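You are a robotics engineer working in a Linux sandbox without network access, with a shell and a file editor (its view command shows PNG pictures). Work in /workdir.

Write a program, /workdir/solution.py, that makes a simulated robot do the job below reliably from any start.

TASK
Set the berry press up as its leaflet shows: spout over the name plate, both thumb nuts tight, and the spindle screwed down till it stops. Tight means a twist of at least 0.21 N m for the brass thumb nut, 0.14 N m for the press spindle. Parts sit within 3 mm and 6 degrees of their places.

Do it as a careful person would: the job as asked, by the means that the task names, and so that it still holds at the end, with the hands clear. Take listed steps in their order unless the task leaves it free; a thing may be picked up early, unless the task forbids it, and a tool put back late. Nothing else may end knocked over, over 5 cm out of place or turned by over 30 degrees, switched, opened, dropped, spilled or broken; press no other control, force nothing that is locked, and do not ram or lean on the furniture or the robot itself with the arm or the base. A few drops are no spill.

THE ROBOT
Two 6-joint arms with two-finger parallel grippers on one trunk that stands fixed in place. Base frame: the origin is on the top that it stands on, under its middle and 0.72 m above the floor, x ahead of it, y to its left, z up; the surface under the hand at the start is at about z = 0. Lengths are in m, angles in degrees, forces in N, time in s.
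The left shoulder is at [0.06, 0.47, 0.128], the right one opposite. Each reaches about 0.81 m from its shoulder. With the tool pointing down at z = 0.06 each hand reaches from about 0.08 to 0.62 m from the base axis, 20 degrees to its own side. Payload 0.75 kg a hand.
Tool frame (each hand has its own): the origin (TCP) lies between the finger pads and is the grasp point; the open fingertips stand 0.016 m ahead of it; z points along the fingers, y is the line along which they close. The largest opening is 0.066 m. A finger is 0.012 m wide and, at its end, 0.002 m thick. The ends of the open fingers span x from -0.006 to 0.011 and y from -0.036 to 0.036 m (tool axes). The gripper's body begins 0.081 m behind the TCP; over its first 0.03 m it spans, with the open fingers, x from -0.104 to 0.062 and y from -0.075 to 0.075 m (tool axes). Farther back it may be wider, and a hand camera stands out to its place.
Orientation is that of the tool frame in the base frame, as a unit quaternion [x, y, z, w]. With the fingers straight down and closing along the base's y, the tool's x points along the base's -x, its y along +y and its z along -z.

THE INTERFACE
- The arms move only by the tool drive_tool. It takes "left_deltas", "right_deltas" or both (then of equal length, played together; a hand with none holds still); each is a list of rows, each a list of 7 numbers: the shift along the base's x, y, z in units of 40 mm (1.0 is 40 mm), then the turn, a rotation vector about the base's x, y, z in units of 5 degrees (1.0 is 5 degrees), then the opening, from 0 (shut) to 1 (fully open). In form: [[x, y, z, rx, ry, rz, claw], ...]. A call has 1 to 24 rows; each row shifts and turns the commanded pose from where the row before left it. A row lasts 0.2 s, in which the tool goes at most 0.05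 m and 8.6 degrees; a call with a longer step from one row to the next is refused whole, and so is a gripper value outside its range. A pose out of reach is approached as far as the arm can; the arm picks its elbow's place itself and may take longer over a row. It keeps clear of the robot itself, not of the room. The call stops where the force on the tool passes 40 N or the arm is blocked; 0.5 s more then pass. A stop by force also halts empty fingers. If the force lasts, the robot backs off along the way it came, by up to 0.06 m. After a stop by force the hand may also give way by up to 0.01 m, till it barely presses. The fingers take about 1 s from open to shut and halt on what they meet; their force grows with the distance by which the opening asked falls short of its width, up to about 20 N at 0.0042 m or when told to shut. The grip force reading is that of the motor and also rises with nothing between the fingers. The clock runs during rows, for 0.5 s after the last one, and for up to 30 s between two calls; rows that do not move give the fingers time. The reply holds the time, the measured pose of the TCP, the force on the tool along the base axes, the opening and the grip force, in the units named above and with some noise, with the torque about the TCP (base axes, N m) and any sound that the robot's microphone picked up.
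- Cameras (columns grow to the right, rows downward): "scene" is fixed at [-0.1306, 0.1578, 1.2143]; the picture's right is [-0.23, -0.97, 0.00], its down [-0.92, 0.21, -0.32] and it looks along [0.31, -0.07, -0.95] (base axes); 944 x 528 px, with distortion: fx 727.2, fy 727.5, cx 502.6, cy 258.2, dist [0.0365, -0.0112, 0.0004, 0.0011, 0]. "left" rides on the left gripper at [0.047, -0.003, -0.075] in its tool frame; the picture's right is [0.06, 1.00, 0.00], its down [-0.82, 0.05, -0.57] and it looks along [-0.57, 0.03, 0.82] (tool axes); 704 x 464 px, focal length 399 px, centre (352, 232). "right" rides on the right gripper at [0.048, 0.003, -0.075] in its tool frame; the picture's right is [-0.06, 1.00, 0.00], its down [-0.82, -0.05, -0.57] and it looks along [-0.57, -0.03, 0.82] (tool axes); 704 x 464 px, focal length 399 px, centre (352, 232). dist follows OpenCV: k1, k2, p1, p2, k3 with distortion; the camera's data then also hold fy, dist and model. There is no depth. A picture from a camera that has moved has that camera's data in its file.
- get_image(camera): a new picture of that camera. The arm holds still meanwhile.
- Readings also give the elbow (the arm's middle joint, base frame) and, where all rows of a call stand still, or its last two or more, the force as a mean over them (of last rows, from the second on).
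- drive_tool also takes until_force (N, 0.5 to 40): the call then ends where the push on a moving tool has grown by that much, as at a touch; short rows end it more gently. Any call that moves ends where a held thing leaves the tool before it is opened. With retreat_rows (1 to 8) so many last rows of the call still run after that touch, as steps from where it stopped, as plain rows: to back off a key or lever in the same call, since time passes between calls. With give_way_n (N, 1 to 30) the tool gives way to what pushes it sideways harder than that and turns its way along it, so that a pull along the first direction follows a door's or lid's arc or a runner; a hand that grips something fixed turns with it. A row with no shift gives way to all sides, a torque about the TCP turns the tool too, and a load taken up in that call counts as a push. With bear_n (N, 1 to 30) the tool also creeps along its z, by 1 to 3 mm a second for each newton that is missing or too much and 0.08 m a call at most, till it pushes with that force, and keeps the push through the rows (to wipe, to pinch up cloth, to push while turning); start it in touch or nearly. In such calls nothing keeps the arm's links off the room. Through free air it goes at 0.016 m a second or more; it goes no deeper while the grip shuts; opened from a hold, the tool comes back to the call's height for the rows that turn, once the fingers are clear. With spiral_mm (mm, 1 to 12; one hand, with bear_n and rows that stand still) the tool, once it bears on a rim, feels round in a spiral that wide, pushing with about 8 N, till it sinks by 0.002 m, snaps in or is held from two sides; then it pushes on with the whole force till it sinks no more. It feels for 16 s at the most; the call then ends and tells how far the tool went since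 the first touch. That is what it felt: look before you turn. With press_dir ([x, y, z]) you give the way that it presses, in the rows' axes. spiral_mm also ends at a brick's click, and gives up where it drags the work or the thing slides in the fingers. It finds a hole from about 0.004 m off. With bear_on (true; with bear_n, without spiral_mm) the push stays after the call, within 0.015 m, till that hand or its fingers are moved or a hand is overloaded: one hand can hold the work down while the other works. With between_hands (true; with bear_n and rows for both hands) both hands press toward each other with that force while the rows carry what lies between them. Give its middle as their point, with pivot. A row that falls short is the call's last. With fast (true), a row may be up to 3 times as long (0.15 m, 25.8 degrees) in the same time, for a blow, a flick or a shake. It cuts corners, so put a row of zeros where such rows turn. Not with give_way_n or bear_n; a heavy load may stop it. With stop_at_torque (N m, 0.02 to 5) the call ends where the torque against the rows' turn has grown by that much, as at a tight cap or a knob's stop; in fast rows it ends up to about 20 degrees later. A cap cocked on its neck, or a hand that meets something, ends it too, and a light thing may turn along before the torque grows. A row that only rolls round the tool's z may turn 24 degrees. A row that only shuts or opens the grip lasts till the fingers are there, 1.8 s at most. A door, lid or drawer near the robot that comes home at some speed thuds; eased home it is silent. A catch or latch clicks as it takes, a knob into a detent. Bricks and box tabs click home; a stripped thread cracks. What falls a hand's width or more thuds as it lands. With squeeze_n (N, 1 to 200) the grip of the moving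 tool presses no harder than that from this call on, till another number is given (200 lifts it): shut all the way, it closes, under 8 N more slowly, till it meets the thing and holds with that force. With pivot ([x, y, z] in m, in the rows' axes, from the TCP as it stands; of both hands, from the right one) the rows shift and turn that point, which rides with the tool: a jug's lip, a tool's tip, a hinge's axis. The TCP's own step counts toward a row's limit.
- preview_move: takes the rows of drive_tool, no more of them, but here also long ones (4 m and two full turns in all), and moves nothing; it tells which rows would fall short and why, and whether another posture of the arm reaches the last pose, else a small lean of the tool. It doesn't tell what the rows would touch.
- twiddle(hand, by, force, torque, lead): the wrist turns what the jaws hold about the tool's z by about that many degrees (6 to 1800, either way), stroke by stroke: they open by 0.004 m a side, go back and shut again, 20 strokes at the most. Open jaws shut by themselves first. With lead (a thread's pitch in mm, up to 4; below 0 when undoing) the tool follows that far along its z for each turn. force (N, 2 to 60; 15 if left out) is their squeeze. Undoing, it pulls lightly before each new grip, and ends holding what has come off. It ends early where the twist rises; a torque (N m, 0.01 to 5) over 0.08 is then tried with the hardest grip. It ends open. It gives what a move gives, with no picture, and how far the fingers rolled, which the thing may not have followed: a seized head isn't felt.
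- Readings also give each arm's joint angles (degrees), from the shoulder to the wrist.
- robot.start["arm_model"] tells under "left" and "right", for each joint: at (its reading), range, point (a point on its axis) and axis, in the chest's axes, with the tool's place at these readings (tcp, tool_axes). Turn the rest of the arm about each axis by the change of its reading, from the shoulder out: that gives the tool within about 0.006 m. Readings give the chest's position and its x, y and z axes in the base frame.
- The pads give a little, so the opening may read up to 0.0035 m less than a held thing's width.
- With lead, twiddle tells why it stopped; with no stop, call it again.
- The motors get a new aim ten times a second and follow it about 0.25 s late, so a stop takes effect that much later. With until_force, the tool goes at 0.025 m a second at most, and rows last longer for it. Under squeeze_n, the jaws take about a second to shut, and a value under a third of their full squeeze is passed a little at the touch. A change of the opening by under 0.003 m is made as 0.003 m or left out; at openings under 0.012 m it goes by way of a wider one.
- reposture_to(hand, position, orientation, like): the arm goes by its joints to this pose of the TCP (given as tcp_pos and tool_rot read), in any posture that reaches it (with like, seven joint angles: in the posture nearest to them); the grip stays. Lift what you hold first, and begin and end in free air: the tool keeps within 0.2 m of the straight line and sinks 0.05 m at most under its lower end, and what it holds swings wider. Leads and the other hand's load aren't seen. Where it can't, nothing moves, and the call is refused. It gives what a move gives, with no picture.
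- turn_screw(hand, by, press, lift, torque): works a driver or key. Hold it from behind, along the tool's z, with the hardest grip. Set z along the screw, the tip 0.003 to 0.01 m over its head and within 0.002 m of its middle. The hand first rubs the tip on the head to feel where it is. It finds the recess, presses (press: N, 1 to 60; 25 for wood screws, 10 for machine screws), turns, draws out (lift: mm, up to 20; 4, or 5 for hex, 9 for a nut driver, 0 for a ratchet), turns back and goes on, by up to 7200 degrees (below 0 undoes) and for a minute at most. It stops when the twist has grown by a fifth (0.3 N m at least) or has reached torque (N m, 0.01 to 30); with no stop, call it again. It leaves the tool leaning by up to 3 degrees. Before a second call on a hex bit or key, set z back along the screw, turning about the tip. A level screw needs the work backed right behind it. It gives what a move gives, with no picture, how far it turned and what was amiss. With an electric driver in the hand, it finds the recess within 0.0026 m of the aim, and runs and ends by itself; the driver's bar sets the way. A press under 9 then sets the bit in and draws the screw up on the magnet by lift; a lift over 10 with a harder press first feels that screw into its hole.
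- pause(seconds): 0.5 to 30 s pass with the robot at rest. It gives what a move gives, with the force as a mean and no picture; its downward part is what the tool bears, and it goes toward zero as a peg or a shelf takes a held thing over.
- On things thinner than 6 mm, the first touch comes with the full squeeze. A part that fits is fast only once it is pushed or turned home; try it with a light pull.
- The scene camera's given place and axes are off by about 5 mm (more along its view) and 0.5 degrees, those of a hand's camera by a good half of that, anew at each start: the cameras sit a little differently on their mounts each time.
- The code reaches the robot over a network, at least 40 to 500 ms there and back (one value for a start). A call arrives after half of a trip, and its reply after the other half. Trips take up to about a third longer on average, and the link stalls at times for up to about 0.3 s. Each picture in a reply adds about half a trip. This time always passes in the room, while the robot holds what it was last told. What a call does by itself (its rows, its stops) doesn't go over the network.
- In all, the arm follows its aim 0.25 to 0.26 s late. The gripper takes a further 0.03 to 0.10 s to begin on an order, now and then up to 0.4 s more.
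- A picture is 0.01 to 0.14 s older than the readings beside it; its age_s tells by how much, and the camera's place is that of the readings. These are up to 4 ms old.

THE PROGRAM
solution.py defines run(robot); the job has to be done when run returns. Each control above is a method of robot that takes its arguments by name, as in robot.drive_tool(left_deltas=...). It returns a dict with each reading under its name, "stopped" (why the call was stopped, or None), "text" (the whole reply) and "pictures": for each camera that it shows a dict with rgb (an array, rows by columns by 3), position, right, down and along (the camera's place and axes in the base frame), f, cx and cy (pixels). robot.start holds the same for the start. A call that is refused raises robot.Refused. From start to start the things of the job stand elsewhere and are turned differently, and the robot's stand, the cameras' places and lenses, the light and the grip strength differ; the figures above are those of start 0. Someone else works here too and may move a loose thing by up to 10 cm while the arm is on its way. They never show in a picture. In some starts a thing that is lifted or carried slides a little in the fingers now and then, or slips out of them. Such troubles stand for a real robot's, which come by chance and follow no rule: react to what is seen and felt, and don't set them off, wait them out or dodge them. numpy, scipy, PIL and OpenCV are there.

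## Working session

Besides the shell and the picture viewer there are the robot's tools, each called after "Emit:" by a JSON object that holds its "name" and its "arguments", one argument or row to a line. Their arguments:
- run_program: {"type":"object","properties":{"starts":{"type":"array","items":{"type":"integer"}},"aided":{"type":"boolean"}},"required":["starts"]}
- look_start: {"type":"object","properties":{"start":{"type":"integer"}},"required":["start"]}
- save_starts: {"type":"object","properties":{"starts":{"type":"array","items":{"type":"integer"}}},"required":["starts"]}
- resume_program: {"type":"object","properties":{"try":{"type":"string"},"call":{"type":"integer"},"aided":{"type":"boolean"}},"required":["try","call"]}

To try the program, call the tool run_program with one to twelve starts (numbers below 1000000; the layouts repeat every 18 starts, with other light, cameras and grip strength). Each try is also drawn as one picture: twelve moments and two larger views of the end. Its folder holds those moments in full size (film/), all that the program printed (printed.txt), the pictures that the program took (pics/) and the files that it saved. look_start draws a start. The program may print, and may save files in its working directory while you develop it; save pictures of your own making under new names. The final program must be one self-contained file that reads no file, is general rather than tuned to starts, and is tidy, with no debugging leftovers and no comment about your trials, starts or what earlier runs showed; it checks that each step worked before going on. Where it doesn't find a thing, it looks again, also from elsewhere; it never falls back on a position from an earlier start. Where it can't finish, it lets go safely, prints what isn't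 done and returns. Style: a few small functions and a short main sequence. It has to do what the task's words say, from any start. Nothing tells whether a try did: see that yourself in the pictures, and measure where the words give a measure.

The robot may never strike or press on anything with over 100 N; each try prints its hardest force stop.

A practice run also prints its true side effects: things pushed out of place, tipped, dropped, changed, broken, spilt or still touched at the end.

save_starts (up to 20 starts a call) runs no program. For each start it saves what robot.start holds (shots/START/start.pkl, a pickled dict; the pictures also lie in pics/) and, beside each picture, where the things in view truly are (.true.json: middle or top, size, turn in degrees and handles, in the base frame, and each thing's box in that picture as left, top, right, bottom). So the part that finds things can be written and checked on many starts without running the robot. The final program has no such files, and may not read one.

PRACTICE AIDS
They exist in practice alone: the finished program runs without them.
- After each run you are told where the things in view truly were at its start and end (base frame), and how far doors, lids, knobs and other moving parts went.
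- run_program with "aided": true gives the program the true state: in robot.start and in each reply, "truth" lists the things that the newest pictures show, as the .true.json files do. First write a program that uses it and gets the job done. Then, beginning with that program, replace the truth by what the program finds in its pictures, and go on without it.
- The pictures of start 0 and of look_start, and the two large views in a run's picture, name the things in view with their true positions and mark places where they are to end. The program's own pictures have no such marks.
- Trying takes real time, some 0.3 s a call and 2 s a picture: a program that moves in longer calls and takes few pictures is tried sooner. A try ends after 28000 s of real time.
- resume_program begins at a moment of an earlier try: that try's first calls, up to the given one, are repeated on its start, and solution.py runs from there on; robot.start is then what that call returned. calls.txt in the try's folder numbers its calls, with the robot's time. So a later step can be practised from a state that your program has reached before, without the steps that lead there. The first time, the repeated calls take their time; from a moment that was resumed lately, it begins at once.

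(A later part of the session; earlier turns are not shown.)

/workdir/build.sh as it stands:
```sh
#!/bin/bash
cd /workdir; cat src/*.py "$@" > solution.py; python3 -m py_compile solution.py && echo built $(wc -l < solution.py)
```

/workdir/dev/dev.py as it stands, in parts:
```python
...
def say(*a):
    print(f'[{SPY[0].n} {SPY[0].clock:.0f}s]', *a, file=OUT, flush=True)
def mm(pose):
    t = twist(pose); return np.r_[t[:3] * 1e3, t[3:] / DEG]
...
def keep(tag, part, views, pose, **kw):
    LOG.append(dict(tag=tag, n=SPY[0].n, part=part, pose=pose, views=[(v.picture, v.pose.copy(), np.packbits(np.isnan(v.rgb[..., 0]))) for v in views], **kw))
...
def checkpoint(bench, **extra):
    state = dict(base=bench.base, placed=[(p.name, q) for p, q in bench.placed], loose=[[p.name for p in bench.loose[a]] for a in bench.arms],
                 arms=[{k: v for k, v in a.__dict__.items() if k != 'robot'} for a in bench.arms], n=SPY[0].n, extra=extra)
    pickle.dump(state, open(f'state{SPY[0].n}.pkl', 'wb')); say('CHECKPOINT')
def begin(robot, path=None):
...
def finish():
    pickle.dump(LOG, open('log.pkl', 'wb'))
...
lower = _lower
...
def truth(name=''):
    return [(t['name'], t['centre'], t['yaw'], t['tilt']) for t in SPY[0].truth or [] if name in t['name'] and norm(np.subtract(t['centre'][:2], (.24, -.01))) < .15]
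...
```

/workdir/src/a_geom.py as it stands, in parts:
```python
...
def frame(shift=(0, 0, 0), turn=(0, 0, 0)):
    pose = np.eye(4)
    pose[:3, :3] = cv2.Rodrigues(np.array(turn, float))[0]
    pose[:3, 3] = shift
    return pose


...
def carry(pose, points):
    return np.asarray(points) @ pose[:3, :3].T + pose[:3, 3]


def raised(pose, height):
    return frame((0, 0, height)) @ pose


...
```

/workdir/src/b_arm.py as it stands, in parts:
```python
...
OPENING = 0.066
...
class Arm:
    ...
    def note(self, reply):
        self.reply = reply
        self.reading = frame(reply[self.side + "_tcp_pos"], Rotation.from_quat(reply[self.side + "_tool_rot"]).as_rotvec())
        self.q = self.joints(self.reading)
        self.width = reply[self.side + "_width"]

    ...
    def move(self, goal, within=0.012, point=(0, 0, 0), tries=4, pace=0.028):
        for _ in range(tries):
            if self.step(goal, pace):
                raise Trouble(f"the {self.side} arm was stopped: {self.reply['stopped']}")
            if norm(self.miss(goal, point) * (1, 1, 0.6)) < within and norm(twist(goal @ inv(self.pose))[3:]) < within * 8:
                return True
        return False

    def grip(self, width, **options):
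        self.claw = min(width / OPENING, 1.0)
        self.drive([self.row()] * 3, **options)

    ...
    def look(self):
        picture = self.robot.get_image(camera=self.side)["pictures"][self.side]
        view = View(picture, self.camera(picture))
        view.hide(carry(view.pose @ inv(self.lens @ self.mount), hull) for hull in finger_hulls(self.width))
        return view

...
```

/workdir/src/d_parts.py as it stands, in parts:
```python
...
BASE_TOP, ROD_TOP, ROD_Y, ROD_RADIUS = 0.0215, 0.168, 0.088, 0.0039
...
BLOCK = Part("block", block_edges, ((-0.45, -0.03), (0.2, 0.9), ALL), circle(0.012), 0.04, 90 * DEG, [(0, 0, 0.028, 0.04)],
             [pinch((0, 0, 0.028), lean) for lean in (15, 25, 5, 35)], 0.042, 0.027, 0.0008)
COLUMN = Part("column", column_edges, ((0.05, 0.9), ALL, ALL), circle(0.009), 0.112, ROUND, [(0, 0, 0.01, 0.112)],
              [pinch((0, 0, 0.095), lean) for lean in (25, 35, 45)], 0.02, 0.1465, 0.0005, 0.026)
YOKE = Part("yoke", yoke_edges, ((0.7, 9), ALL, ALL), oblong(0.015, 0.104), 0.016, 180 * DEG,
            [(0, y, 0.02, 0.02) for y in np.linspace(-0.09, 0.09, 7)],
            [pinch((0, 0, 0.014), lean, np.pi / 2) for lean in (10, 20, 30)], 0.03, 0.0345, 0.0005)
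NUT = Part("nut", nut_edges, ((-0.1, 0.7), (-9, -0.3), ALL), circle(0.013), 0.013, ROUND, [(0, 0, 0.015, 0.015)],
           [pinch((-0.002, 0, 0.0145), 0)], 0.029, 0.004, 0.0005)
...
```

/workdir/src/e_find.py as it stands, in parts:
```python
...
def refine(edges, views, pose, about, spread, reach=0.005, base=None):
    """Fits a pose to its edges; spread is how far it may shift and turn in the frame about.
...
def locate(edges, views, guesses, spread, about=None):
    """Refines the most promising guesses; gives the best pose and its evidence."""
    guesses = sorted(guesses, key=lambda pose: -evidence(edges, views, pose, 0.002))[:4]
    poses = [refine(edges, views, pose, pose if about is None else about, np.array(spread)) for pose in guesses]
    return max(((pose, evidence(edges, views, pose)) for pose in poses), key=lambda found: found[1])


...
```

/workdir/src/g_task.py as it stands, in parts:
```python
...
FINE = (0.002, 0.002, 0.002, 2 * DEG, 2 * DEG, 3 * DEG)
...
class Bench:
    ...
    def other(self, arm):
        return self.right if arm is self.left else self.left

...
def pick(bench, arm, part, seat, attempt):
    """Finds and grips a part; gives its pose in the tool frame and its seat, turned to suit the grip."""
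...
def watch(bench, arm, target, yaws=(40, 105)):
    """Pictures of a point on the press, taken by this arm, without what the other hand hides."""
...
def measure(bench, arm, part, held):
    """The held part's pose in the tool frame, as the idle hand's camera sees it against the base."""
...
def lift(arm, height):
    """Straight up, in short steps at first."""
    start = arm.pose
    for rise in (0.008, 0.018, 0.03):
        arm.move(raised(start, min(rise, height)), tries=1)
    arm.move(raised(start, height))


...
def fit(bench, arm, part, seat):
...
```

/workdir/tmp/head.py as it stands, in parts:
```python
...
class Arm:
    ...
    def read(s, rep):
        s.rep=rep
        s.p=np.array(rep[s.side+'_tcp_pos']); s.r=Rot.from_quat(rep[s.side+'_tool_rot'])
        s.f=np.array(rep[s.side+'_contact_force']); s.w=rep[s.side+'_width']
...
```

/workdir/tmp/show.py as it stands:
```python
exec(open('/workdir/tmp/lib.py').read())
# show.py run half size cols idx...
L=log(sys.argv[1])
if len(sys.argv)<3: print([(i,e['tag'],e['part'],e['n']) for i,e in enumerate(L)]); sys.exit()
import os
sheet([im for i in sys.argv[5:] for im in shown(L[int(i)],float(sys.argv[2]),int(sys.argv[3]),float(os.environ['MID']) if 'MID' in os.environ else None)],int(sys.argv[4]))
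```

Emit:
{"name": "resume_program", "arguments": {
  "try": "019_start0",
  "call": 176,
  "aided": true
}}

```text
start 0: the program crashed; ended at 412 s after 95 calls; force stops 0; side effects: none; picture: runs/021_start0/film.png
truly, at the start (base frame, m): juice pan middle [0.17, 0.199, 0.013], turned -102.0 degrees; slatted press drum middle [0.213, 0.406, 0.038], turned -96.0 degrees; pressing plate middle [0.386, 0.297, 0.018], turned -108.0 degrees; pressure block middle [0.355, 0.16, 0.02], turned -90.0 degrees; red yoke middle [0.181, -0.3, 0.012], turned -96.0 degrees; oak column middle [0.325, -0.305, 0.082], turned -99.0 degrees; oak column middle [0.316, -0.365, 0.082], turned -99.0 degrees; press spindle middle [0.303, -0.449, 0.047], turned -99.0 degrees; brass thumb nut middle [0.274, -0.213, 0.008], turned -94.0 degrees; brass thumb nut middle [0.369, -0.23, 0.008], turned -120.0 degrees; carousel leaflet middle [0.485, -0.46, 0.133], turned 85.0 degrees; spindle holder middle [0.314, -0.38, 0.023], turned -99.0 degrees; press leaflet middle [0.572, 0.376, 0.133], turned -95.0 degrees
truly, at the end (base frame, m): juice pan middle [0.236, -0.018, 0.037], turned -97.0 degrees; slatted press drum middle [0.253, -0.019, 0.066], turned -150.0 degrees; pressing plate middle [0.25, -0.019, 0.096], turned -121.0 degrees; pressure block middle [0.411, 0.172, 0.02], turned -89.0 degrees; red yoke middle [0.181, -0.3, 0.012], turned -96.0 degrees; oak column middle [0.325, -0.305, 0.082], turned -99.0 degrees; oak column middle [0.316, -0.365, 0.082], turned -99.0 degrees; press spindle middle [0.303, -0.449, 0.047], turned -99.0 degrees; brass thumb nut middle [0.274, -0.213, 0.008], turned -94.0 degrees; brass thumb nut middle [0.369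, -0.23, 0.008], turned -120.0 degrees; spindle holder middle [0.314, -0.38, 0.023], turned -99.0 degrees; press leaflet middle [0.572, 0.376, 0.133], turned -95.0 degrees; wooden vane middle [0.723, 0.155, 0.024], turned 175.0 degrees; carousel leaflet middle [0.485, -0.46, 0.133], turned 85.0 degrees; sheep turntable middle [0.682, -0.255, 0.084], turned 85.0 degrees
Traceback (most recent call last):
  File "solution.py", line 1023, in run
    fit(bench, bench.left, BLOCK, at(0.088))
    ~~~^^^^^^^^^^^^^^^^^^^^^^^^^^^^^^^^^^^^^
  File "solution.py", line 970, in g
    r = f(*a, **k); show(r, *a, **k); return r
  File "solution.py", line 931, in fit
    held, seat = pick(bench, arm, part, seat, 0)
                 ~~~~^^^^^^^^^^^^^^^^^^^^^^^^^^^
  File "solution.py", line 970, in g
    r = f(*a, **k); show(r, *a, **k); return r
  File "solution.py", line 848, in pick
    raise Trouble(f"the {part.name} is not under the hand")
<run_path>.Trouble: the block is not under the hand
```

```bash
cd /workdir; cat runs/021_start0/dev.txt; python3 tmp/show.py 021_start0; ls runs/021_start0
```

```text
[205 311s] survey [('plate', [389.0, 291.0]), ('block', [354.0, 156.0])]
[208 319s] plan plate 0.5 tilt 15 yaws -38 -51
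[211 322s] pre-grasp [-0.2  0.  -0.1  0.1 -0.2  0. ] 0.75
[218 330s] gripped 0.0207
[227 346s] measure plate moved [-2.4 -1.1  1.2 -0.2 -0.5  0.6] at [  1.5  -1.9 175.8   1.1  -0.5 -45.6] 0.8
[233 354s] measure plate moved [ 1.1  0.4  0.8 -0.   0.1 -0.2] at [  2.    1.2 124.1   0.1  -0.3 -44.7] 0.8
[240 361s] lower (-1.8 1.7 33.5) (-0.6 -1.0 25.2) (1.3 0.3 16.9) (0.1 0.3 12.5) (-0.4 -0.0 6.8) (0.1 -0.2 0.4)
[256 386s] PLACED plate [ -0.3   0.4  77.7   1.1   0.7 -44.9] [('pressing plate', [0.25, -0.019, 0.096], -121.0, 0)]
[256 386s] CHECKPOINT
[265 401s] survey [('block', [353.0, 156.0])]
[268 407s] plan block 1.0 tilt 15 yaws -91 -6
[271 412s] pre-grasp [-3.   0.5 -1.5  0.   0.1 -2.8] 0.16
[(0, 'gauge', 'drum', 195), (1, 'pre', 'plate', 211), (2, 'gauge', 'plate', 227), (3, 'gauge', 'plate', 233), (4, 'gauge', 'plate', 256), (5, 'pre', 'block', 271)]
calls.txt
dev.txt
film
film.png
log.pkl
pics
printed.txt
solution.py
state256.pkl
```

```bash
cd /workdir && python3 - <<'EOF'
p='src/g_task.py'; s=open(p).read()
s=s.replace("""    held, seat = pick(bench, arm, part, seat, 0)
""","""    for attempt in range(4):
        try:
            held, seat = pick(bench, arm, part, seat, attempt)
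            break
        except Trouble as trouble:
            say(trouble)
            arm.grip(OPENING)
""")
open(p,'w').write(s)
EOF
cat > dev/e1.py <<'EOF'
def run(robot):
    bench, X = begin(robot, '/workdir/runs/021_start0/state256.pkl')
    try:
        def at(z, y=0): return bench.base @ frame((0, y, z))
        fit(bench, bench.left, BLOCK, at(0.088))
        fit(bench, bench.right, COLUMN, at(BASE_TOP, ROD_Y))
        fit(bench, bench.right, COLUMN, at(BASE_TOP, -ROD_Y))
        fit(bench, bench.right, YOKE, at(BASE_TOP + .112))
    finally:
        finish()
EOF
./build.sh dev/dev.py dev/e1.py
```

```text
built 1030
```

Emit:
{"name": "resume_program", "arguments": {
  "try": "021_start0",
  "call": 256,
  "aided": true
}}

```text
start 0: the program ran to its end; ended at 804 s after 294 calls; force stops 0; side effects: none; picture: runs/022_start0/film.png
truly, at the start (base frame, m): juice pan middle [0.17, 0.199, 0.013], turned -102.0 degrees; slatted press drum middle [0.213, 0.406, 0.038], turned -96.0 degrees; pressing plate middle [0.386, 0.297, 0.018], turned -108.0 degrees; pressure block middle [0.355, 0.16, 0.02], turned -90.0 degrees; red yoke middle [0.181, -0.3, 0.012], turned -96.0 degrees; oak column middle [0.325, -0.305, 0.082], turned -99.0 degrees; oak column middle [0.316, -0.365, 0.082], turned -99.0 degrees; press spindle middle [0.303, -0.449, 0.047], turned -99.0 degrees; brass thumb nut middle [0.274, -0.213, 0.008], turned -94.0 degrees; brass thumb nut middle [0.369, -0.23, 0.008], turned -120.0 degrees; carousel leaflet middle [0.485, -0.46, 0.133], turned 85.0 degrees; spindle holder middle [0.314, -0.38, 0.023], turned -99.0 degrees; press leaflet middle [0.572, 0.376, 0.133], turned -95.0 degrees
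truly, at the end (base frame, m): juice pan middle [0.236, -0.018, 0.037], turned -97.0 degrees; slatted press drum middle [0.253, -0.019, 0.066], turned -150.0 degrees; pressing plate middle [0.25, -0.02, 0.096], turned -121.0 degrees; pressure block middle [0.25, -0.019, 0.11], turned -95.0 degrees; red yoke middle [0.249, -0.02, 0.148], turned -95.0 degrees; oak column middle [0.242, -0.107, 0.08], turned -80.0 degrees; oak column middle [0.258, 0.069, 0.08], turned -82.0 degrees; press spindle middle [0.303, -0.449, 0.047], turned -99.0 degrees; brass thumb nut middle [0.274, -0.213, 0.008], turned -94.0 degrees; brass thumb nut middle [0.369, -0.23, 0.008], turned -120.0 degrees; spindle holder middle [0.314, -0.38, 0.023], turned -99.0 degrees; carousel leaflet middle [0.485, -0.46, 0.133], turned 85.0 degrees; press leaflet middle [0.572, 0.376, 0.133], turned -95.0 degrees
```

```bash
cd /workdir; cat runs/022_start0/dev.txt; python3 tmp/show.py 022_start0
```

```text
[265 401s] survey [('block', [354.0, 156.0])]
[268 408s] plan block 1.0 tilt 15 yaws -90 -6
[271 412s] pre-grasp [-3.1  0.  -2.2 -0.  -0.  -4.1] 0.16
[271 412s] the block is not under the hand
[282 430s] survey [('block', [409.0, 166.0])]
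[285 436s] plan block 1.03 tilt 15 yaws 0 -6
[288 440s] pre-grasp [-0.1  0.  -0.9  0.1 -0.3  0.1] 0.87
[293 446s] gripped 0.0414
[302 460s] measure block moved [ 0.4 -0.8 -0.6 -6.1  1.  -4.3] at [ -0.7   3.2 180.6   5.8   0.5   5. ] 0.66
[308 468s] measure block moved [ 0.4  0.1  2.8  4.8 -1.5  4.4] at [  2.4  -2.2 133.1  -3.7  -1.8  -5.3] 0.82
[315 475s] lower (-0.4 1.3 29.5) (-0.4 -1.0 23.1) (-0.1 -0.6 15.7) (0.1 -0.9 9.3) (-0.2 0.7 4.3) (0.1 -0.1 -0.3)
[331 500s] PLACED block [-0.1 -0.2 89.5  0.1  0.1  0.1] [('pressure block', [0.25, -0.019, 0.11], -95.0, 0)]
[331 500s] CHECKPOINT
[339 512s] survey [('column', [307.0, -368.0]), ('column', [320.0, -306.0]), ('yoke', [174.0, -300.0]), ('nut', [268.0, -215.0]), ('nut', [364.0, -231.0]), ('spindle', [295.0, -451.0])]
[341 518s] plan column 2.05 tilt 35 yaws 45 39
[344 523s] pre-grasp [-2.3 -1.   2.8 -0.2  0.1  0. ] 0.84
[348 528s] gripped 0.0189
[357 543s] measure column moved [-5.2  2.1  0.1  0.8 -0.6 -1.2] at [  4.4  90.4 170.2  -2.3  -0.1  45.6] 0.89
[366 554s] measure column moved [ 0.3 -0.4 -0.8 -0.5 -0.2  0.3] at [  0.1  88.5 180.9  -0.5   0.7  45.1] 0.92
[382 570s] lower (1.4 0.5 140.7) (1.1 0.6 119.4) (0.3 0.8 105.0) (1.0 0.8 93.5) (1.7 1.2 78.4) (1.6 1.0 69.8) (1.5 1.6 63.0) (2.0 1.6 57.8) (0.4 1.2 52.2) (-0.1 1.5 45.5) (-0.4 1.5 39.1) (-5.2 1.2 30.5) (-5.3 0.7 21.0) (-5.9 -0.3 3.8) (-1.9 -1.1 0.4)
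[398 595s] PLACED column [ 0.4 87.8 22.5 -0.4  0.1 45.7] [('oak column', [0.258, 0.069, 0.08], -82.0, 0)]
[398 595s] CHECKPOINT
[406 607s] survey [('column', [319.0, -307.0]), ('yoke', [174.0, -301.0]), ('nut', [268.0, -216.0]), ('nut', [364.0, -233.0]), ('spindle', [294.0, -452.0])]
[409 615s] plan column 1.9 tilt 45 yaws 60 99
[412 619s] pre-grasp [-1.9 -1.5  3.4 -0.2 -0.  -0. ] 0.84
[416 625s] gripped 0.0192
[425 639s] measure column moved [-1.  -1.2 -0.4 -0.1 -1.3  0.2] at [ -3.5 -84.8 184.4   1.8  -0.2 105.3] 0.91
[431 646s] measure column moved [ 0.2  0.6  0.5  0.3  0.4 -0.2] at [  0.  -88.8 187.1  -0.7   0.2 104.9] 0.92
[449 665s] lower (0.0 -0.0 150.0) (1.3 0.8 143.6) (-0.1 -0.2 136.7) (0.4 -0.0 130.2) (0.5 -0.5 115.8) (0.3 -0.5 102.2) (-0.4 -0.5 88.9) (0.4 -0.8 75.5) (0.4 -1.3 63.8) (0.8 -1.9 51.3) (0.3 -2.3 39.7) (-0.2 -2.2 25.1) (0.4 -2.5 13.8) (0.3 -2.3 9.4) (-1.2 -2.5 2.4) (-0.6 -3.3 2.3) (-0.7 -3.3 2.2)
[465 690s] PLACED column [ -0.1 -88.5  22.   -0.2   0.  104.7] [('oak column', [0.242, -0.107, 0.08], -80.0, 0), ('oak column', [0.258, 0.069, 0.08], -82.0, 0)]
[465 690s] CHECKPOINT
[474 705s] survey [('yoke', [174.0, -301.0]), ('nut', [269.0, -215.0]), ('nut', [365.0, -231.0]), ('spindle', [294.0, -451.0])]
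[477 713s] plan yoke 0.91 tilt 10 yaws 83 84
[480 717s] pre-grasp [ 1.2  1.5 -1.4 -0.  -0.  -0. ] 0.9
[487 725s] gripped 0.03
[496 739s] measure yoke moved [-2.6  3.2  2.6  0.2  0.2 -0.3] at [ -0.8   1.7 173.6  -1.7   0.    0.3] 0.95
[503 748s] measure yoke moved [ 2.  -3.  -2.7 -1.2 -0.3  0.7] at [  2.7  -2.8 189.9   0.1   1.1  -0.6] 0.95
[514 759s] lower (1.6 -1.5 39.1) (-0.7 -0.0 33.4) (-0.6 -0.3 26.2) (-0.9 -0.1 21.8) (-0.9 0.3 17.6) (-0.8 0.5 12.6) (-0.6 0.2 9.9) (-0.7 0.2 5.6) (-0.6 0.2 5.2) (-0.6 0.2 5.2)
[525 771s] measure yoke moved [-1.1 -0.2  0.8 -0.4  6.1 -0.2] at [ -0.1   1.  187.9  -6.2   0.3   0.4] 0.95
[535 781s] lower (-0.7 -0.7 39.5) (-0.2 0.4 33.5) (-0.5 0.3 26.7) (-0.4 0.5 22.4) (0.0 0.5 19.5) (0.1 0.2 11.7) (-0.5 0.4 4.3) (-0.5 0.4 3.8) (-0.4 0.5 3.2)
[550 804s] PLACED yoke [ -0.1  -0.7 136.4   0.   -0.2  -0. ] [('red yoke', [0.249, -0.02, 0.148], -95.0, 0)]
[550 804s] CHECKPOINT
[(0, 'pre', 'block', 271), (1, 'pre', 'block', 288), (2, 'gauge', 'block', 302), (3, 'gauge', 'block', 308), (4, 'gauge', 'block', 331), (5, 'pre', 'column', 344), (6, 'gauge', 'column', 357), (7, 'gauge', 'column', 366), (8, 'gauge', 'column', 398), (9, 'pre', 'column', 412), (10, 'gauge', 'column', 425), (11, 'gauge', 'column', 431), (12, 'gauge', 'column', 465), (13, 'pre', 'yoke', 480), (14, 'gauge', 'yoke', 496), (15, 'gauge', 'yoke', 503), (16, 'gauge', 'yoke', 525), (17, 'gauge', 'yoke', 550)]
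```

```bash
cd /workdir && MID=.02 python3 tmp/show.py 022_start0 .04 480 4 2 3 4 && cp tmp/m.png tmp/m1.png;  MID=.06 python3 tmp/show.py 022_start0 .075 480 4 5 9 7 8 11 12 && cp tmp/m.png tmp/m2.png
```

```text
(no output)
```

View /workdir/tmp/m1.png

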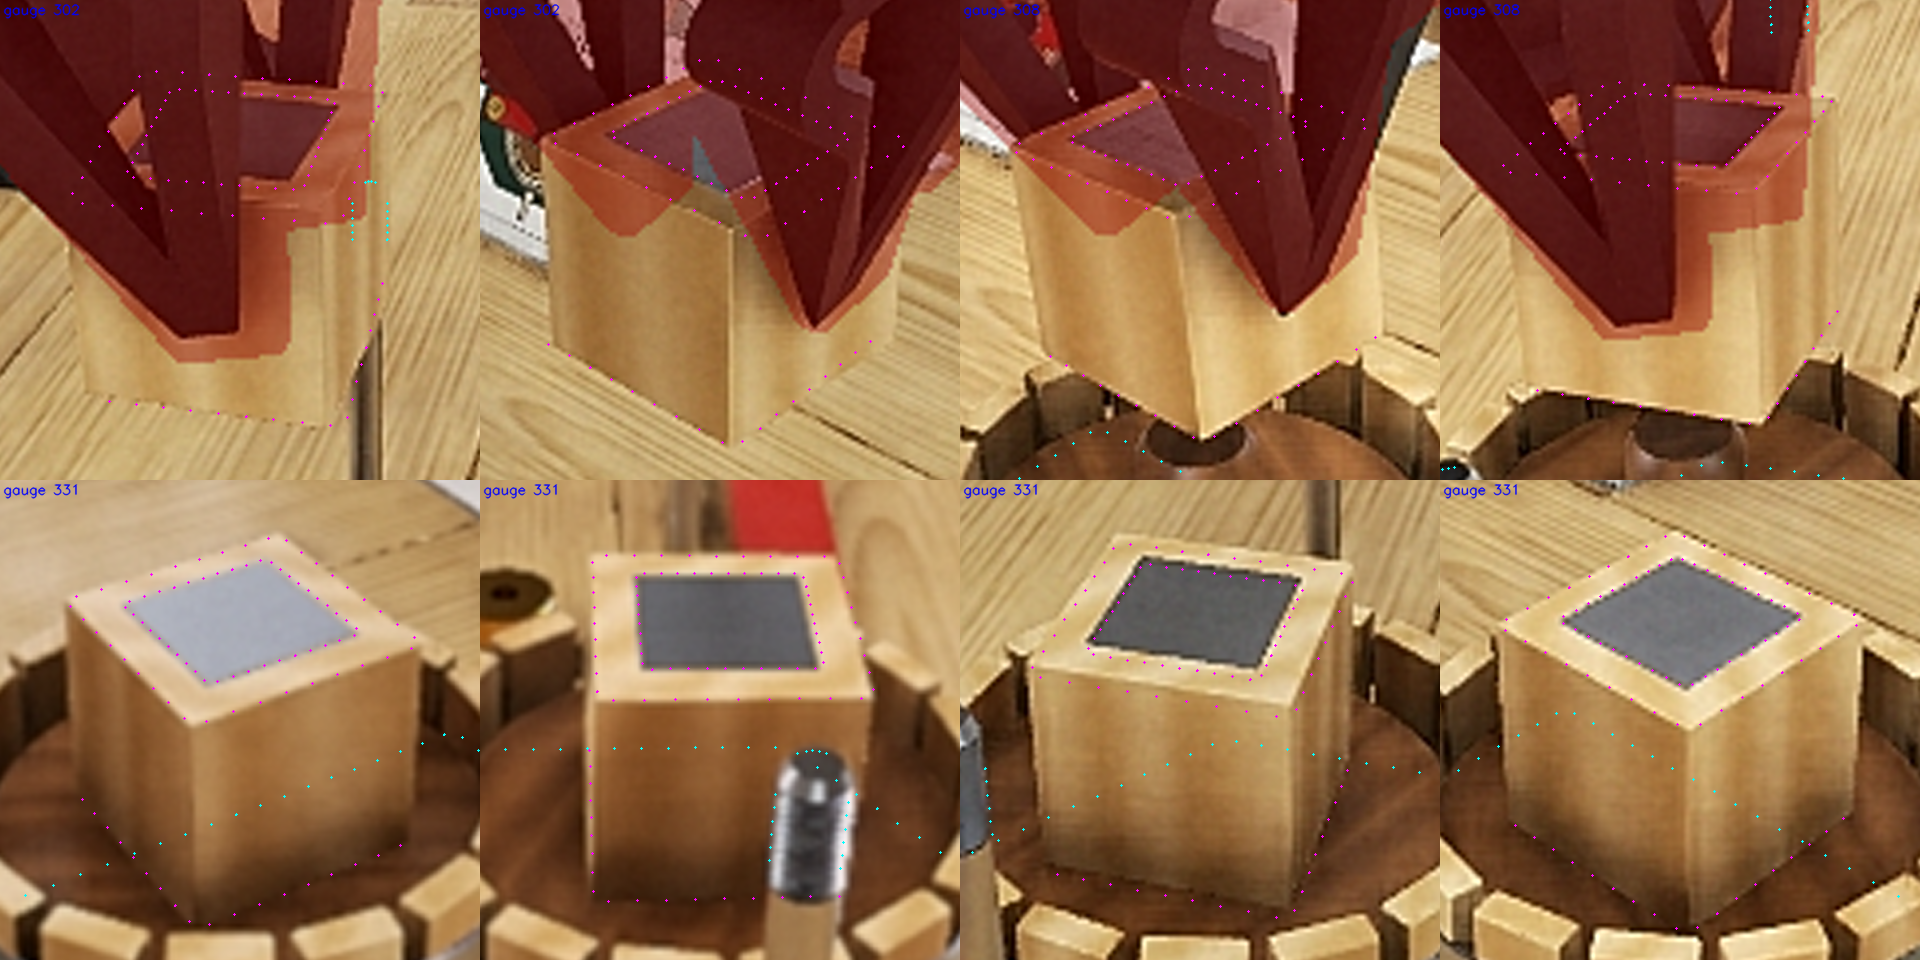

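View /workdir/tmp/m2.png

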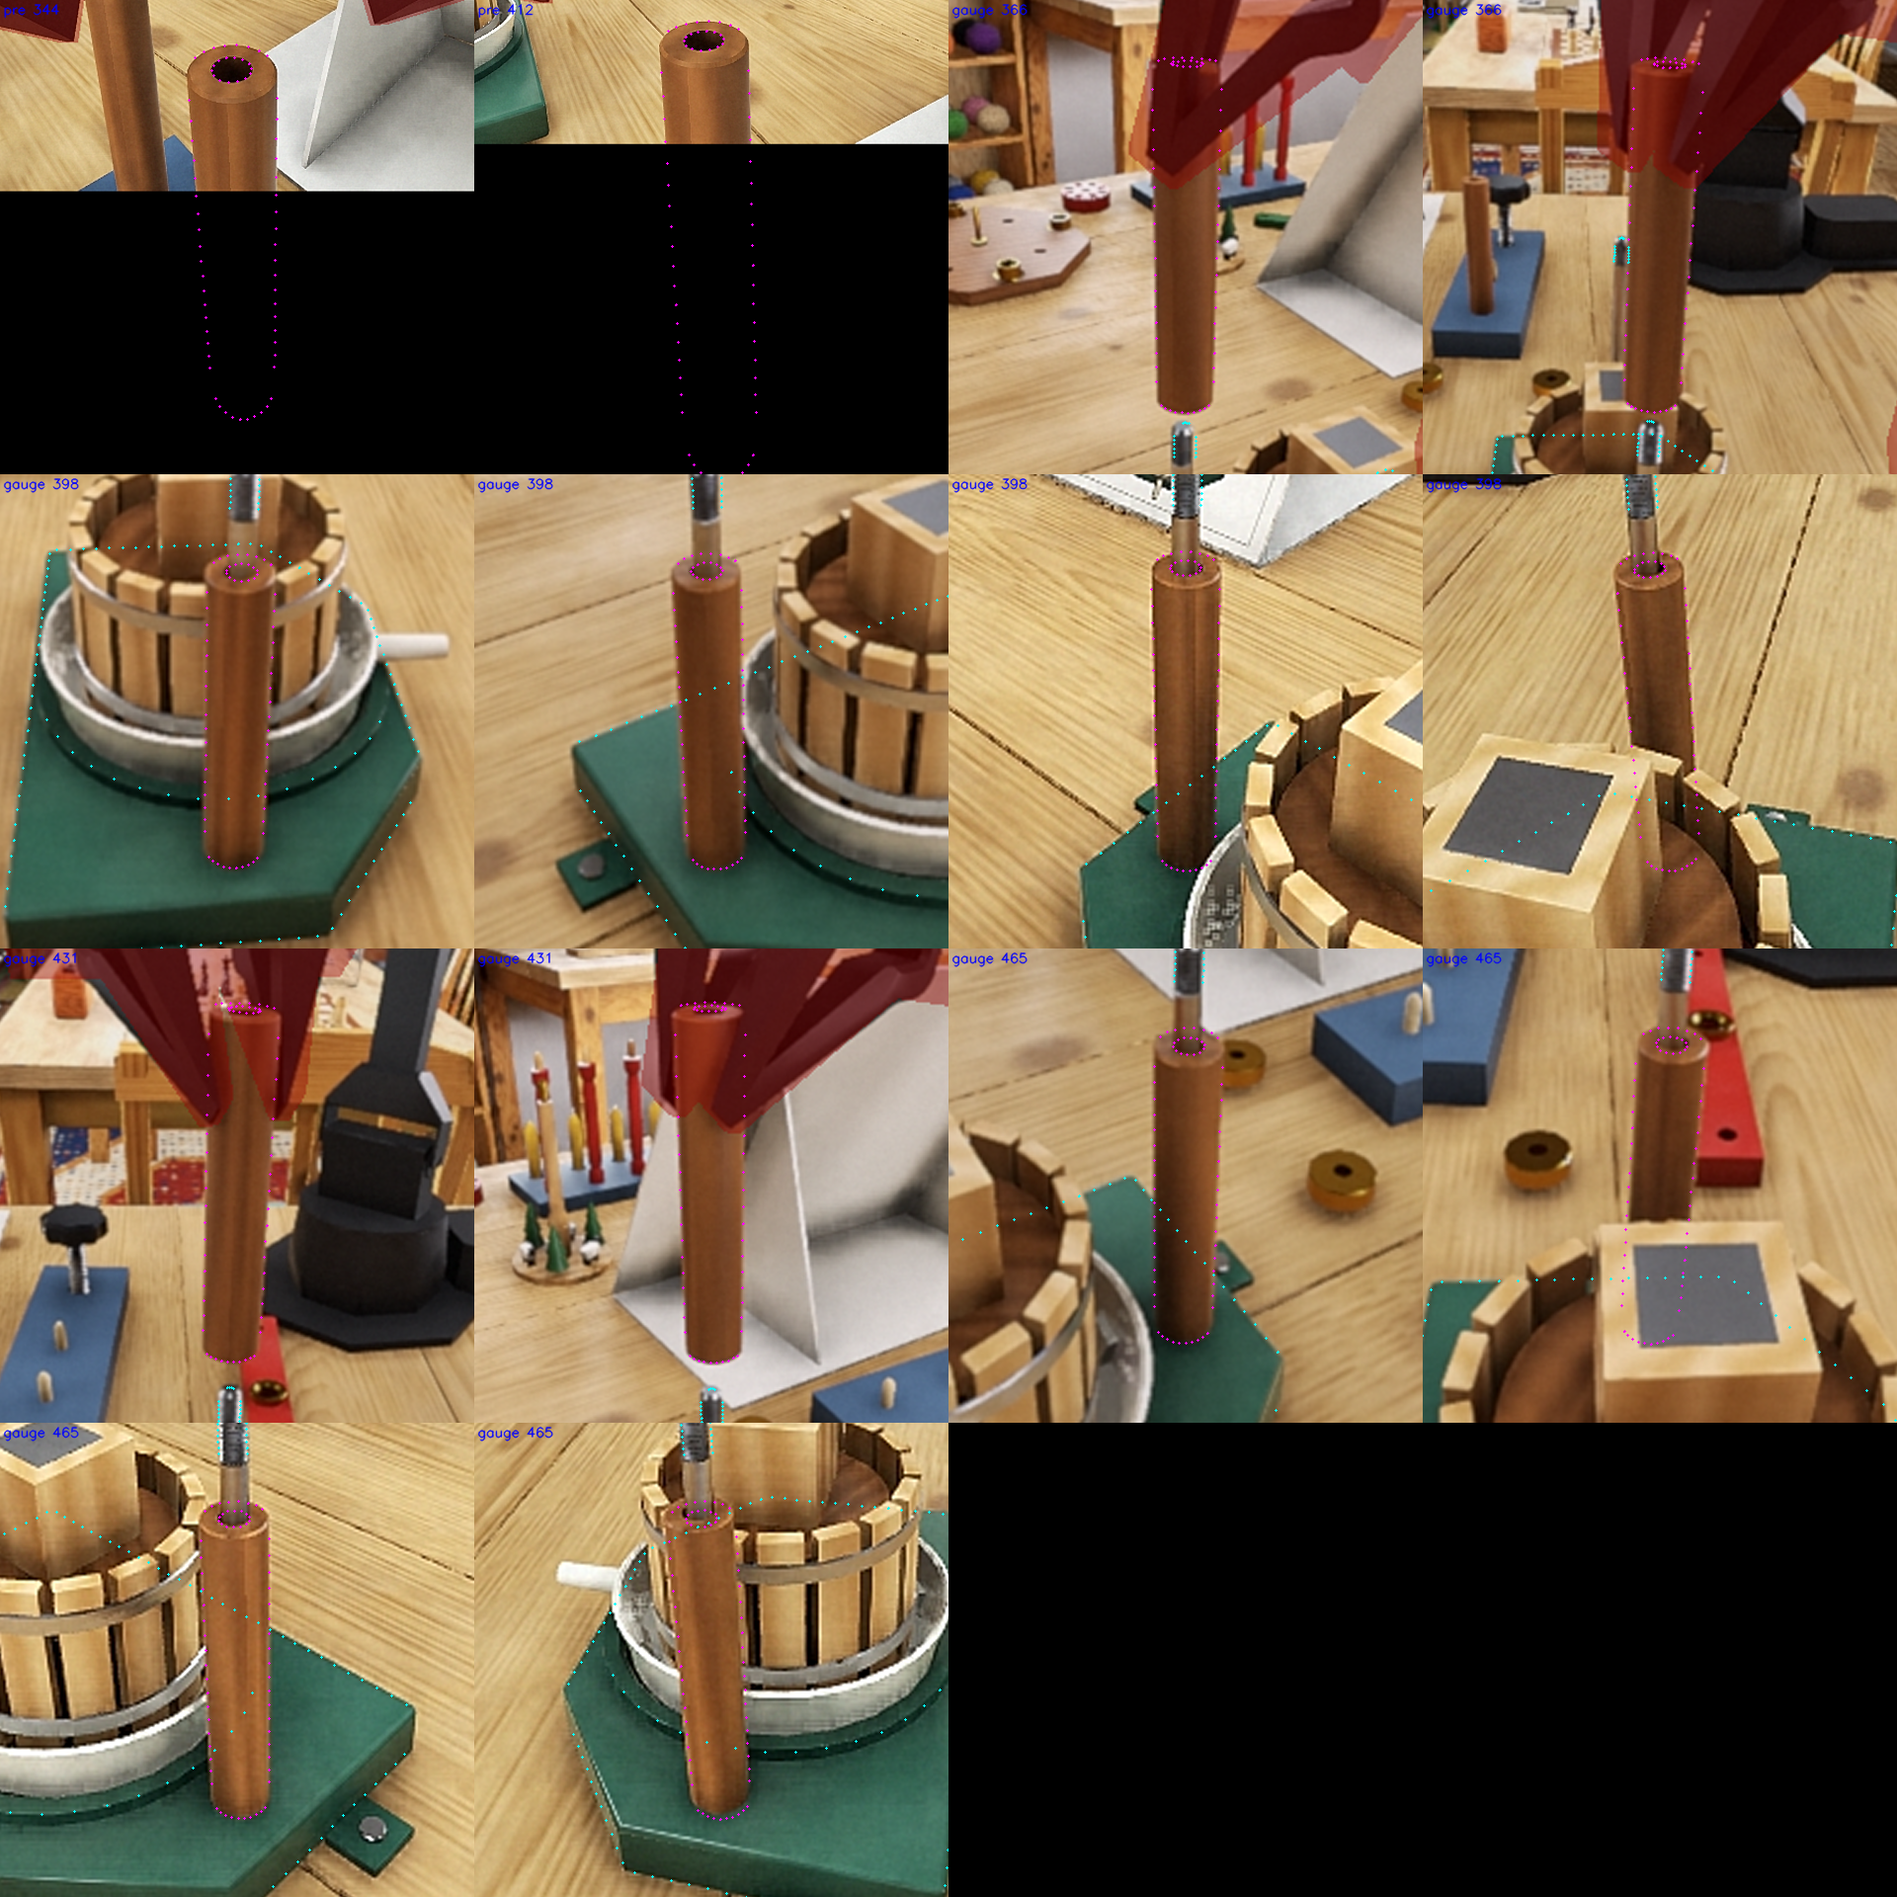

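```bash
cd /workdir && MID=.01 python3 tmp/show.py 022_start0 .115 640 3 15 17 && cp tmp/m.png tmp/m1.png
```

```text
(no output)
```

View /workdir/tmp/m1.png

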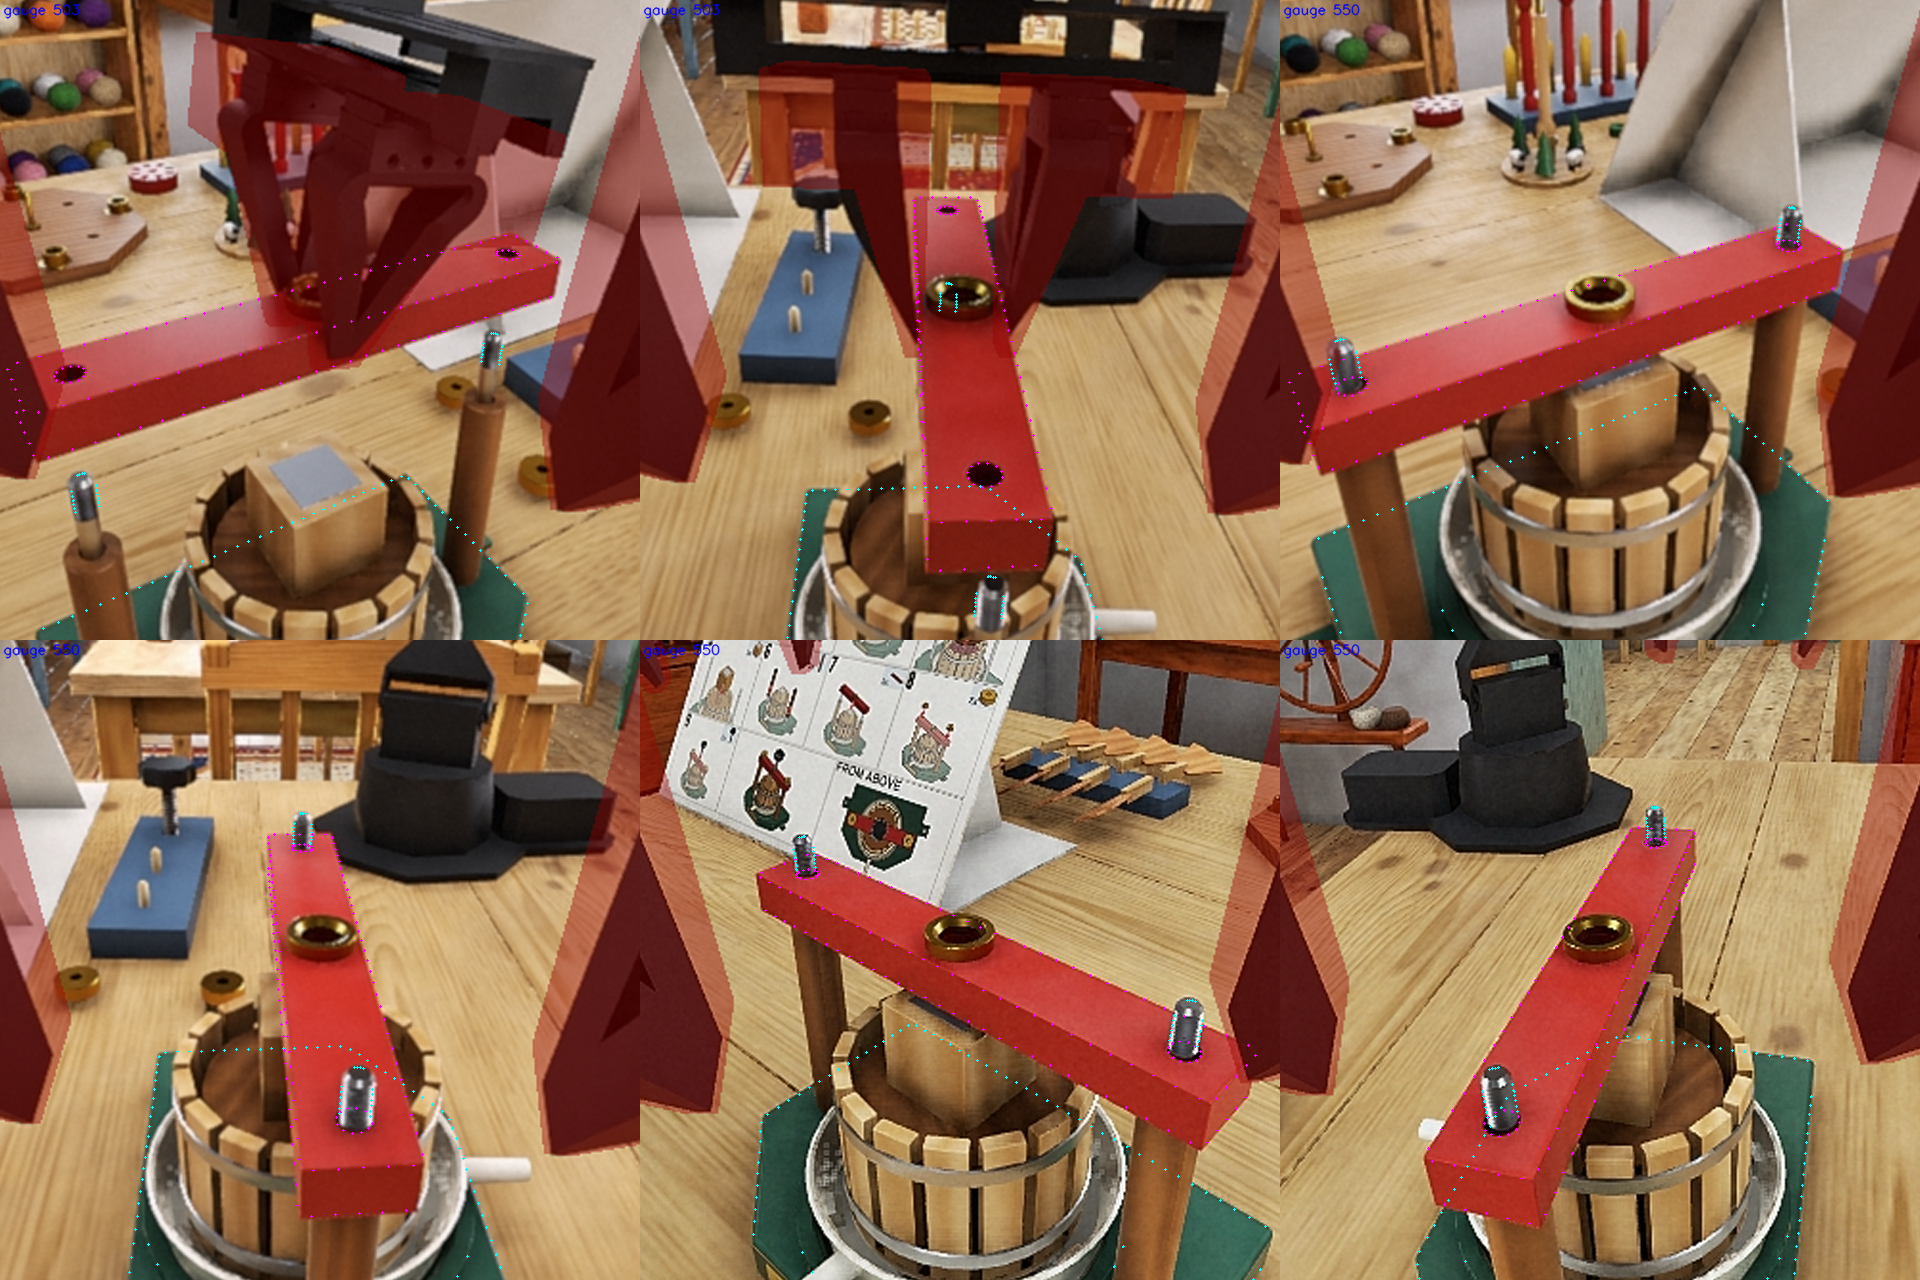

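```bash
cd /workdir && cat > dev/e1.py <<'EOF'
def gauge(bench, arm, part, pose, tag=''):
    views = watch(bench, bench.other(arm), carry(pose, (0, 0, part.face_z)))
    p, c = locate(part.edges, views, [raised(pose, z) for z in np.arange(-.014, .005, .002)], FINE)
    p = refine(part.edges, views, p, p, np.array(FINE), 0.003, bench.base)
    say('gauge', tag, mm(inv(bench.base) @ p), round(c, 2), 'hand', mm(inv(bench.base) @ arm.pose), truth(part.name))
    return p
def tw(arm, **kw):
    r = arm.robot.twiddle(hand=arm.side, **kw); arm.note(r); arm.play = np.zeros(6); arm.claw = min(arm.width / OPENING, 1)
    say('twiddle', kw, r['text'], {k: v for k, v in r.items() if k not in ('text', 'pictures', 'truth') and not k.startswith(('left', 'right', 'chest'))})
def run(robot):
    bench, X = begin(robot, '/workdir/runs/022_start0/state550.pkl')
    try:
        def at(z, y=0): return bench.base @ frame((0, y, z))
        arm, part = bench.right, NUT
        held, seat = pick(bench, arm, part, at(.160, -ROD_Y), 0)
        lift(arm, .19 - (arm.pose @ held)[2, 3])
        arm.move(raised(seat, .035) @ inv(held), .005)
        held, _ = measure(bench, arm, part, held)
        keep('own', 'nut', [arm.look()], arm.pose @ held)
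        arm.move(raised(seat, .025) @ inv(held), .003)
        held, _ = measure(bench, arm, part, held)
        checkpoint(bench, held=held, seat=seat)
        lower(arm, part, held, seat)
        pose = gauge(bench, arm, part, arm.pose @ held, 'on tip')
        checkpoint(bench, held=held, seat=seat, pose=pose)
        tw(arm, by=360, lead=1.25)
        pose = gauge(bench, arm, part, pose, '360')
        checkpoint(bench, held=held, seat=seat, pose=pose)
        tw(arm, by=720, lead=1.25, torque=.26)
        pose = gauge(bench, arm, part, pose, '1080')
        checkpoint(bench, held=held, seat=seat, pose=pose)
    finally:
        finish()
EOF
./build.sh dev/dev.py dev/e1.py
```

```text
built 1053
```

Emit:
{"name": "resume_program", "arguments": {
  "try": "022_start0",
  "call": 550,
  "aided": true
}}

```text
start 0: the program ran to its end; ended at 954 s after 56 calls; force stops 0; side effects: bp nut0 is still touched; picture: runs/023_start0/film.png
truly, at the start (base frame, m): juice pan middle [0.17, 0.199, 0.013], turned -102.0 degrees; slatted press drum middle [0.213, 0.406, 0.038], turned -96.0 degrees; pressing plate middle [0.386, 0.297, 0.018], turned -108.0 degrees; pressure block middle [0.355, 0.16, 0.02], turned -90.0 degrees; red yoke middle [0.181, -0.3, 0.012], turned -96.0 degrees; oak column middle [0.325, -0.305, 0.082], turned -99.0 degrees; oak column middle [0.316, -0.365, 0.082], turned -99.0 degrees; press spindle middle [0.303, -0.449, 0.047], turned -99.0 degrees; brass thumb nut middle [0.274, -0.213, 0.008], turned -94.0 degrees; brass thumb nut middle [0.369, -0.23, 0.008], turned -120.0 degrees; carousel leaflet middle [0.485, -0.46, 0.133], turned 85.0 degrees; spindle holder middle [0.314, -0.38, 0.023], turned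 -99.0 degrees; press leaflet middle [0.572, 0.376, 0.133], turned -95.0 degrees
truly, at the end (base frame, m): juice pan middle [0.236, -0.018, 0.037], turned -97.0 degrees; slatted press drum middle [0.253, -0.019, 0.066], turned -150.0 degrees; pressing plate middle [0.25, -0.02, 0.096], turned -121.0 degrees; pressure block middle [0.25, -0.019, 0.11], turned -95.0 degrees; red yoke middle [0.25, -0.018, 0.148], turned -95.0 degrees; oak column middle [0.242, -0.107, 0.08], turned -80.0 degrees; oak column middle [0.258, 0.069, 0.08], turned -82.0 degrees; press spindle middle [0.303, -0.449, 0.047], turned -99.0 degrees; brass thumb nut middle [0.251, -0.096, 0.169], turned 21.0 degrees; brass thumb nut middle [0.369, -0.23, 0.008], turned -120.0 degrees; spindle holder middle [0.314, -0.38, 0.023], turned -99.0 degrees
```

```bash
cd /workdir; cat runs/023_start0/dev.txt; python3 tmp/show.py 023_start0
```

```text
[559 819s] survey [('nut', [268.0, -215.0]), ('nut', [365.0, -231.0]), ('spindle', [294.0, -451.0])]
[562 826s] plan nut 0.9 tilt 0 yaws 60 54
[565 829s] pre-grasp [-2.   0.1  1.5 -0.  -0.  -0. ] 0.88
[572 837s] gripped 0.0291
[581 850s] measure nut moved [ 5.4 -2.4  2.5 -1.8 -2.1 -0.1] at [ -3.5 -94.8 193.    2.5  -1.1  60.2] 0.81
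[587 857s] measure nut moved [ 0.4 -0.3  0.2 -0.1 -1.1  0. ] at [  2.7 -88.3 185.9   0.5  -1.2  60.1] 0.83
[587 857s] CHECKPOINT
[592 862s] lower (1.4 1.7 11.1) (-1.1 0.5 6.2) (0.9 0.2 2.7) (-0.5 -1.8 -1.3)
[596 867s] gauge on tip [  2.7 -88.6 157.2  -2.7   1.6  59.9] 0.67 hand [   1.1  -83.8  179.2   88.9 -153.7    6.8] [('brass thumb nut', [0.245, -0.102, 0.172], -86.0, 43)]
[596 867s] CHECKPOINT
[597 941s] STOP twiddle the grip shut on nothing
[597 941s] twiddle {'by': 360, 'lead': 1.25} clock: 941.1
left_tcp_pos: [0.1166, -0.0131, 0.2542]
left_tool_rot: [0.293, 0.935, -0.054, 0.194]
left_contact_force: [1.0, 4.9, -2.9]
left_mean force: [0.35, 5.44, -2.69]
left_moment: [-0.09, -0.02, -0.03]
left_width: 0.066
left_gripper_force: 0.1
left_joint angles: [91.2, 16.7, 0.0, 65.7, -19.6, 85.2, 55.9]
left_elbow: [0.057, 0.327, 0.3979]
right_tcp_pos: [0.2313, -0.0925, 0.1801]
right_tool_rot: [-0.146, 0.989, 0.0, -0.012]
right_contact_force: [-0.1, -0.5, 2.0]
right_mean force: [0.06, -0.57, 1.87]
right_moment: [0.1, -0.04, -0.01]
right_width: 0.0177
right_gripper_force: 13.8
right_joint angles: [65.0, 11.7, 0.0, 84.1, 1.2, 85.1, 48.1]
right_elbow: [0.11, -0.362, 0.41]
chest position: [0.0, -0.0001, 0.1282]
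chest axes: [[1.0, 0.0, 0.0], [0.0, 1.0, 0.0], [0.0, 0.0, 1.0]]
fingers rolled: 320.0
strokes: 3
stopped: the grip shut on nothing {'stopped': 'the grip shut on nothing', 'clock': 941.1, 'fingers rolled': 320.0, 'strokes': 3}
[601 946s] gauge 360 [  5.3 -87.3 149.5  -3.8   2.2  59.9] 0.56 hand [  -3.9  -82.8  178.6   34.2 -175.7    6.4] [('brass thumb nut', [0.251, -0.096, 0.169], 22.0, 90)]
[601 946s] CHECKPOINT
[602 948s] STOP twiddle the jaws are shut, and hold nothing
[602 948s] twiddle {'by': 720, 'lead': 1.25, 'torque': 0.26} clock: 948.5
left_tcp_pos: [0.2834, 0.056, 0.2707]
left_tool_rot: [0.745, 0.633, -0.186, 0.098]
left_contact_force: [-2.9, 3.7, -1.6]
left_mean force: [-2.71, 3.87, -2.32]
left_moment: [-0.01, 0.03, 0.01]
left_width: 0.066
left_gripper_force: 0.0
left_joint angles: [53.1, 13.1, 0.0, 68.0, 20.6, 85.9, -45.4]
left_elbow: [0.1358, 0.3691, 0.407]
right_tcp_pos: [0.2313, -0.0925, 0.1801]
right_tool_rot: [-0.145, 0.989, -0.001, -0.012]
right_contact_force: [0.0, -2.0, -3.3]
right_mean force: [-0.07, -0.54, -2.43]
right_moment: [0.24, 0.04, -0.02]
right_width: 0.0174
right_gripper_force: 20.4
right_joint angles: [65.0, 11.7, 0.0, 84.0, 1.1, 85.1, 48.2]
right_elbow: [0.11, -0.362, 0.41]
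chest position: [0.0, -0.0001, 0.1282]
chest axes: [[1.0, 0.0, 0.0], [0.0, 1.0, 0.0], [0.0, 0.0, 1.0]]
fingers rolled: 0.0
strokes: 0
stopped: the jaws are shut, and hold nothing {'stopped': 'the jaws are shut, and hold nothing', 'clock': 948.5, 'fingers rolled': 0.0, 'strokes': 0}
[606 954s] gauge 1080 [  5.3 -88.3 149.8  -5.3   2.2  59.9] 0.58 hand [  -3.9  -82.8  178.6   34.  -175.8    6.6] [('brass thumb nut', [0.251, -0.096, 0.169], 21.0, 90)]
[606 954s] CHECKPOINT
[(0, 'pre', 'nut', 565), (1, 'gauge', 'nut', 581), (2, 'own', 'nut', 582), (3, 'gauge', 'nut', 587), (4, 'gauge', 'nut', 596), (5, 'gauge', 'nut', 601), (6, 'gauge', 'nut', 606)]
```

```bash
cd /workdir && MID=.005 python3 tmp/show.py 023_start0 .035 480 4 0 2 1 3 4 && cp tmp/m.png tmp/m1.png
```

```text
(no output)
```

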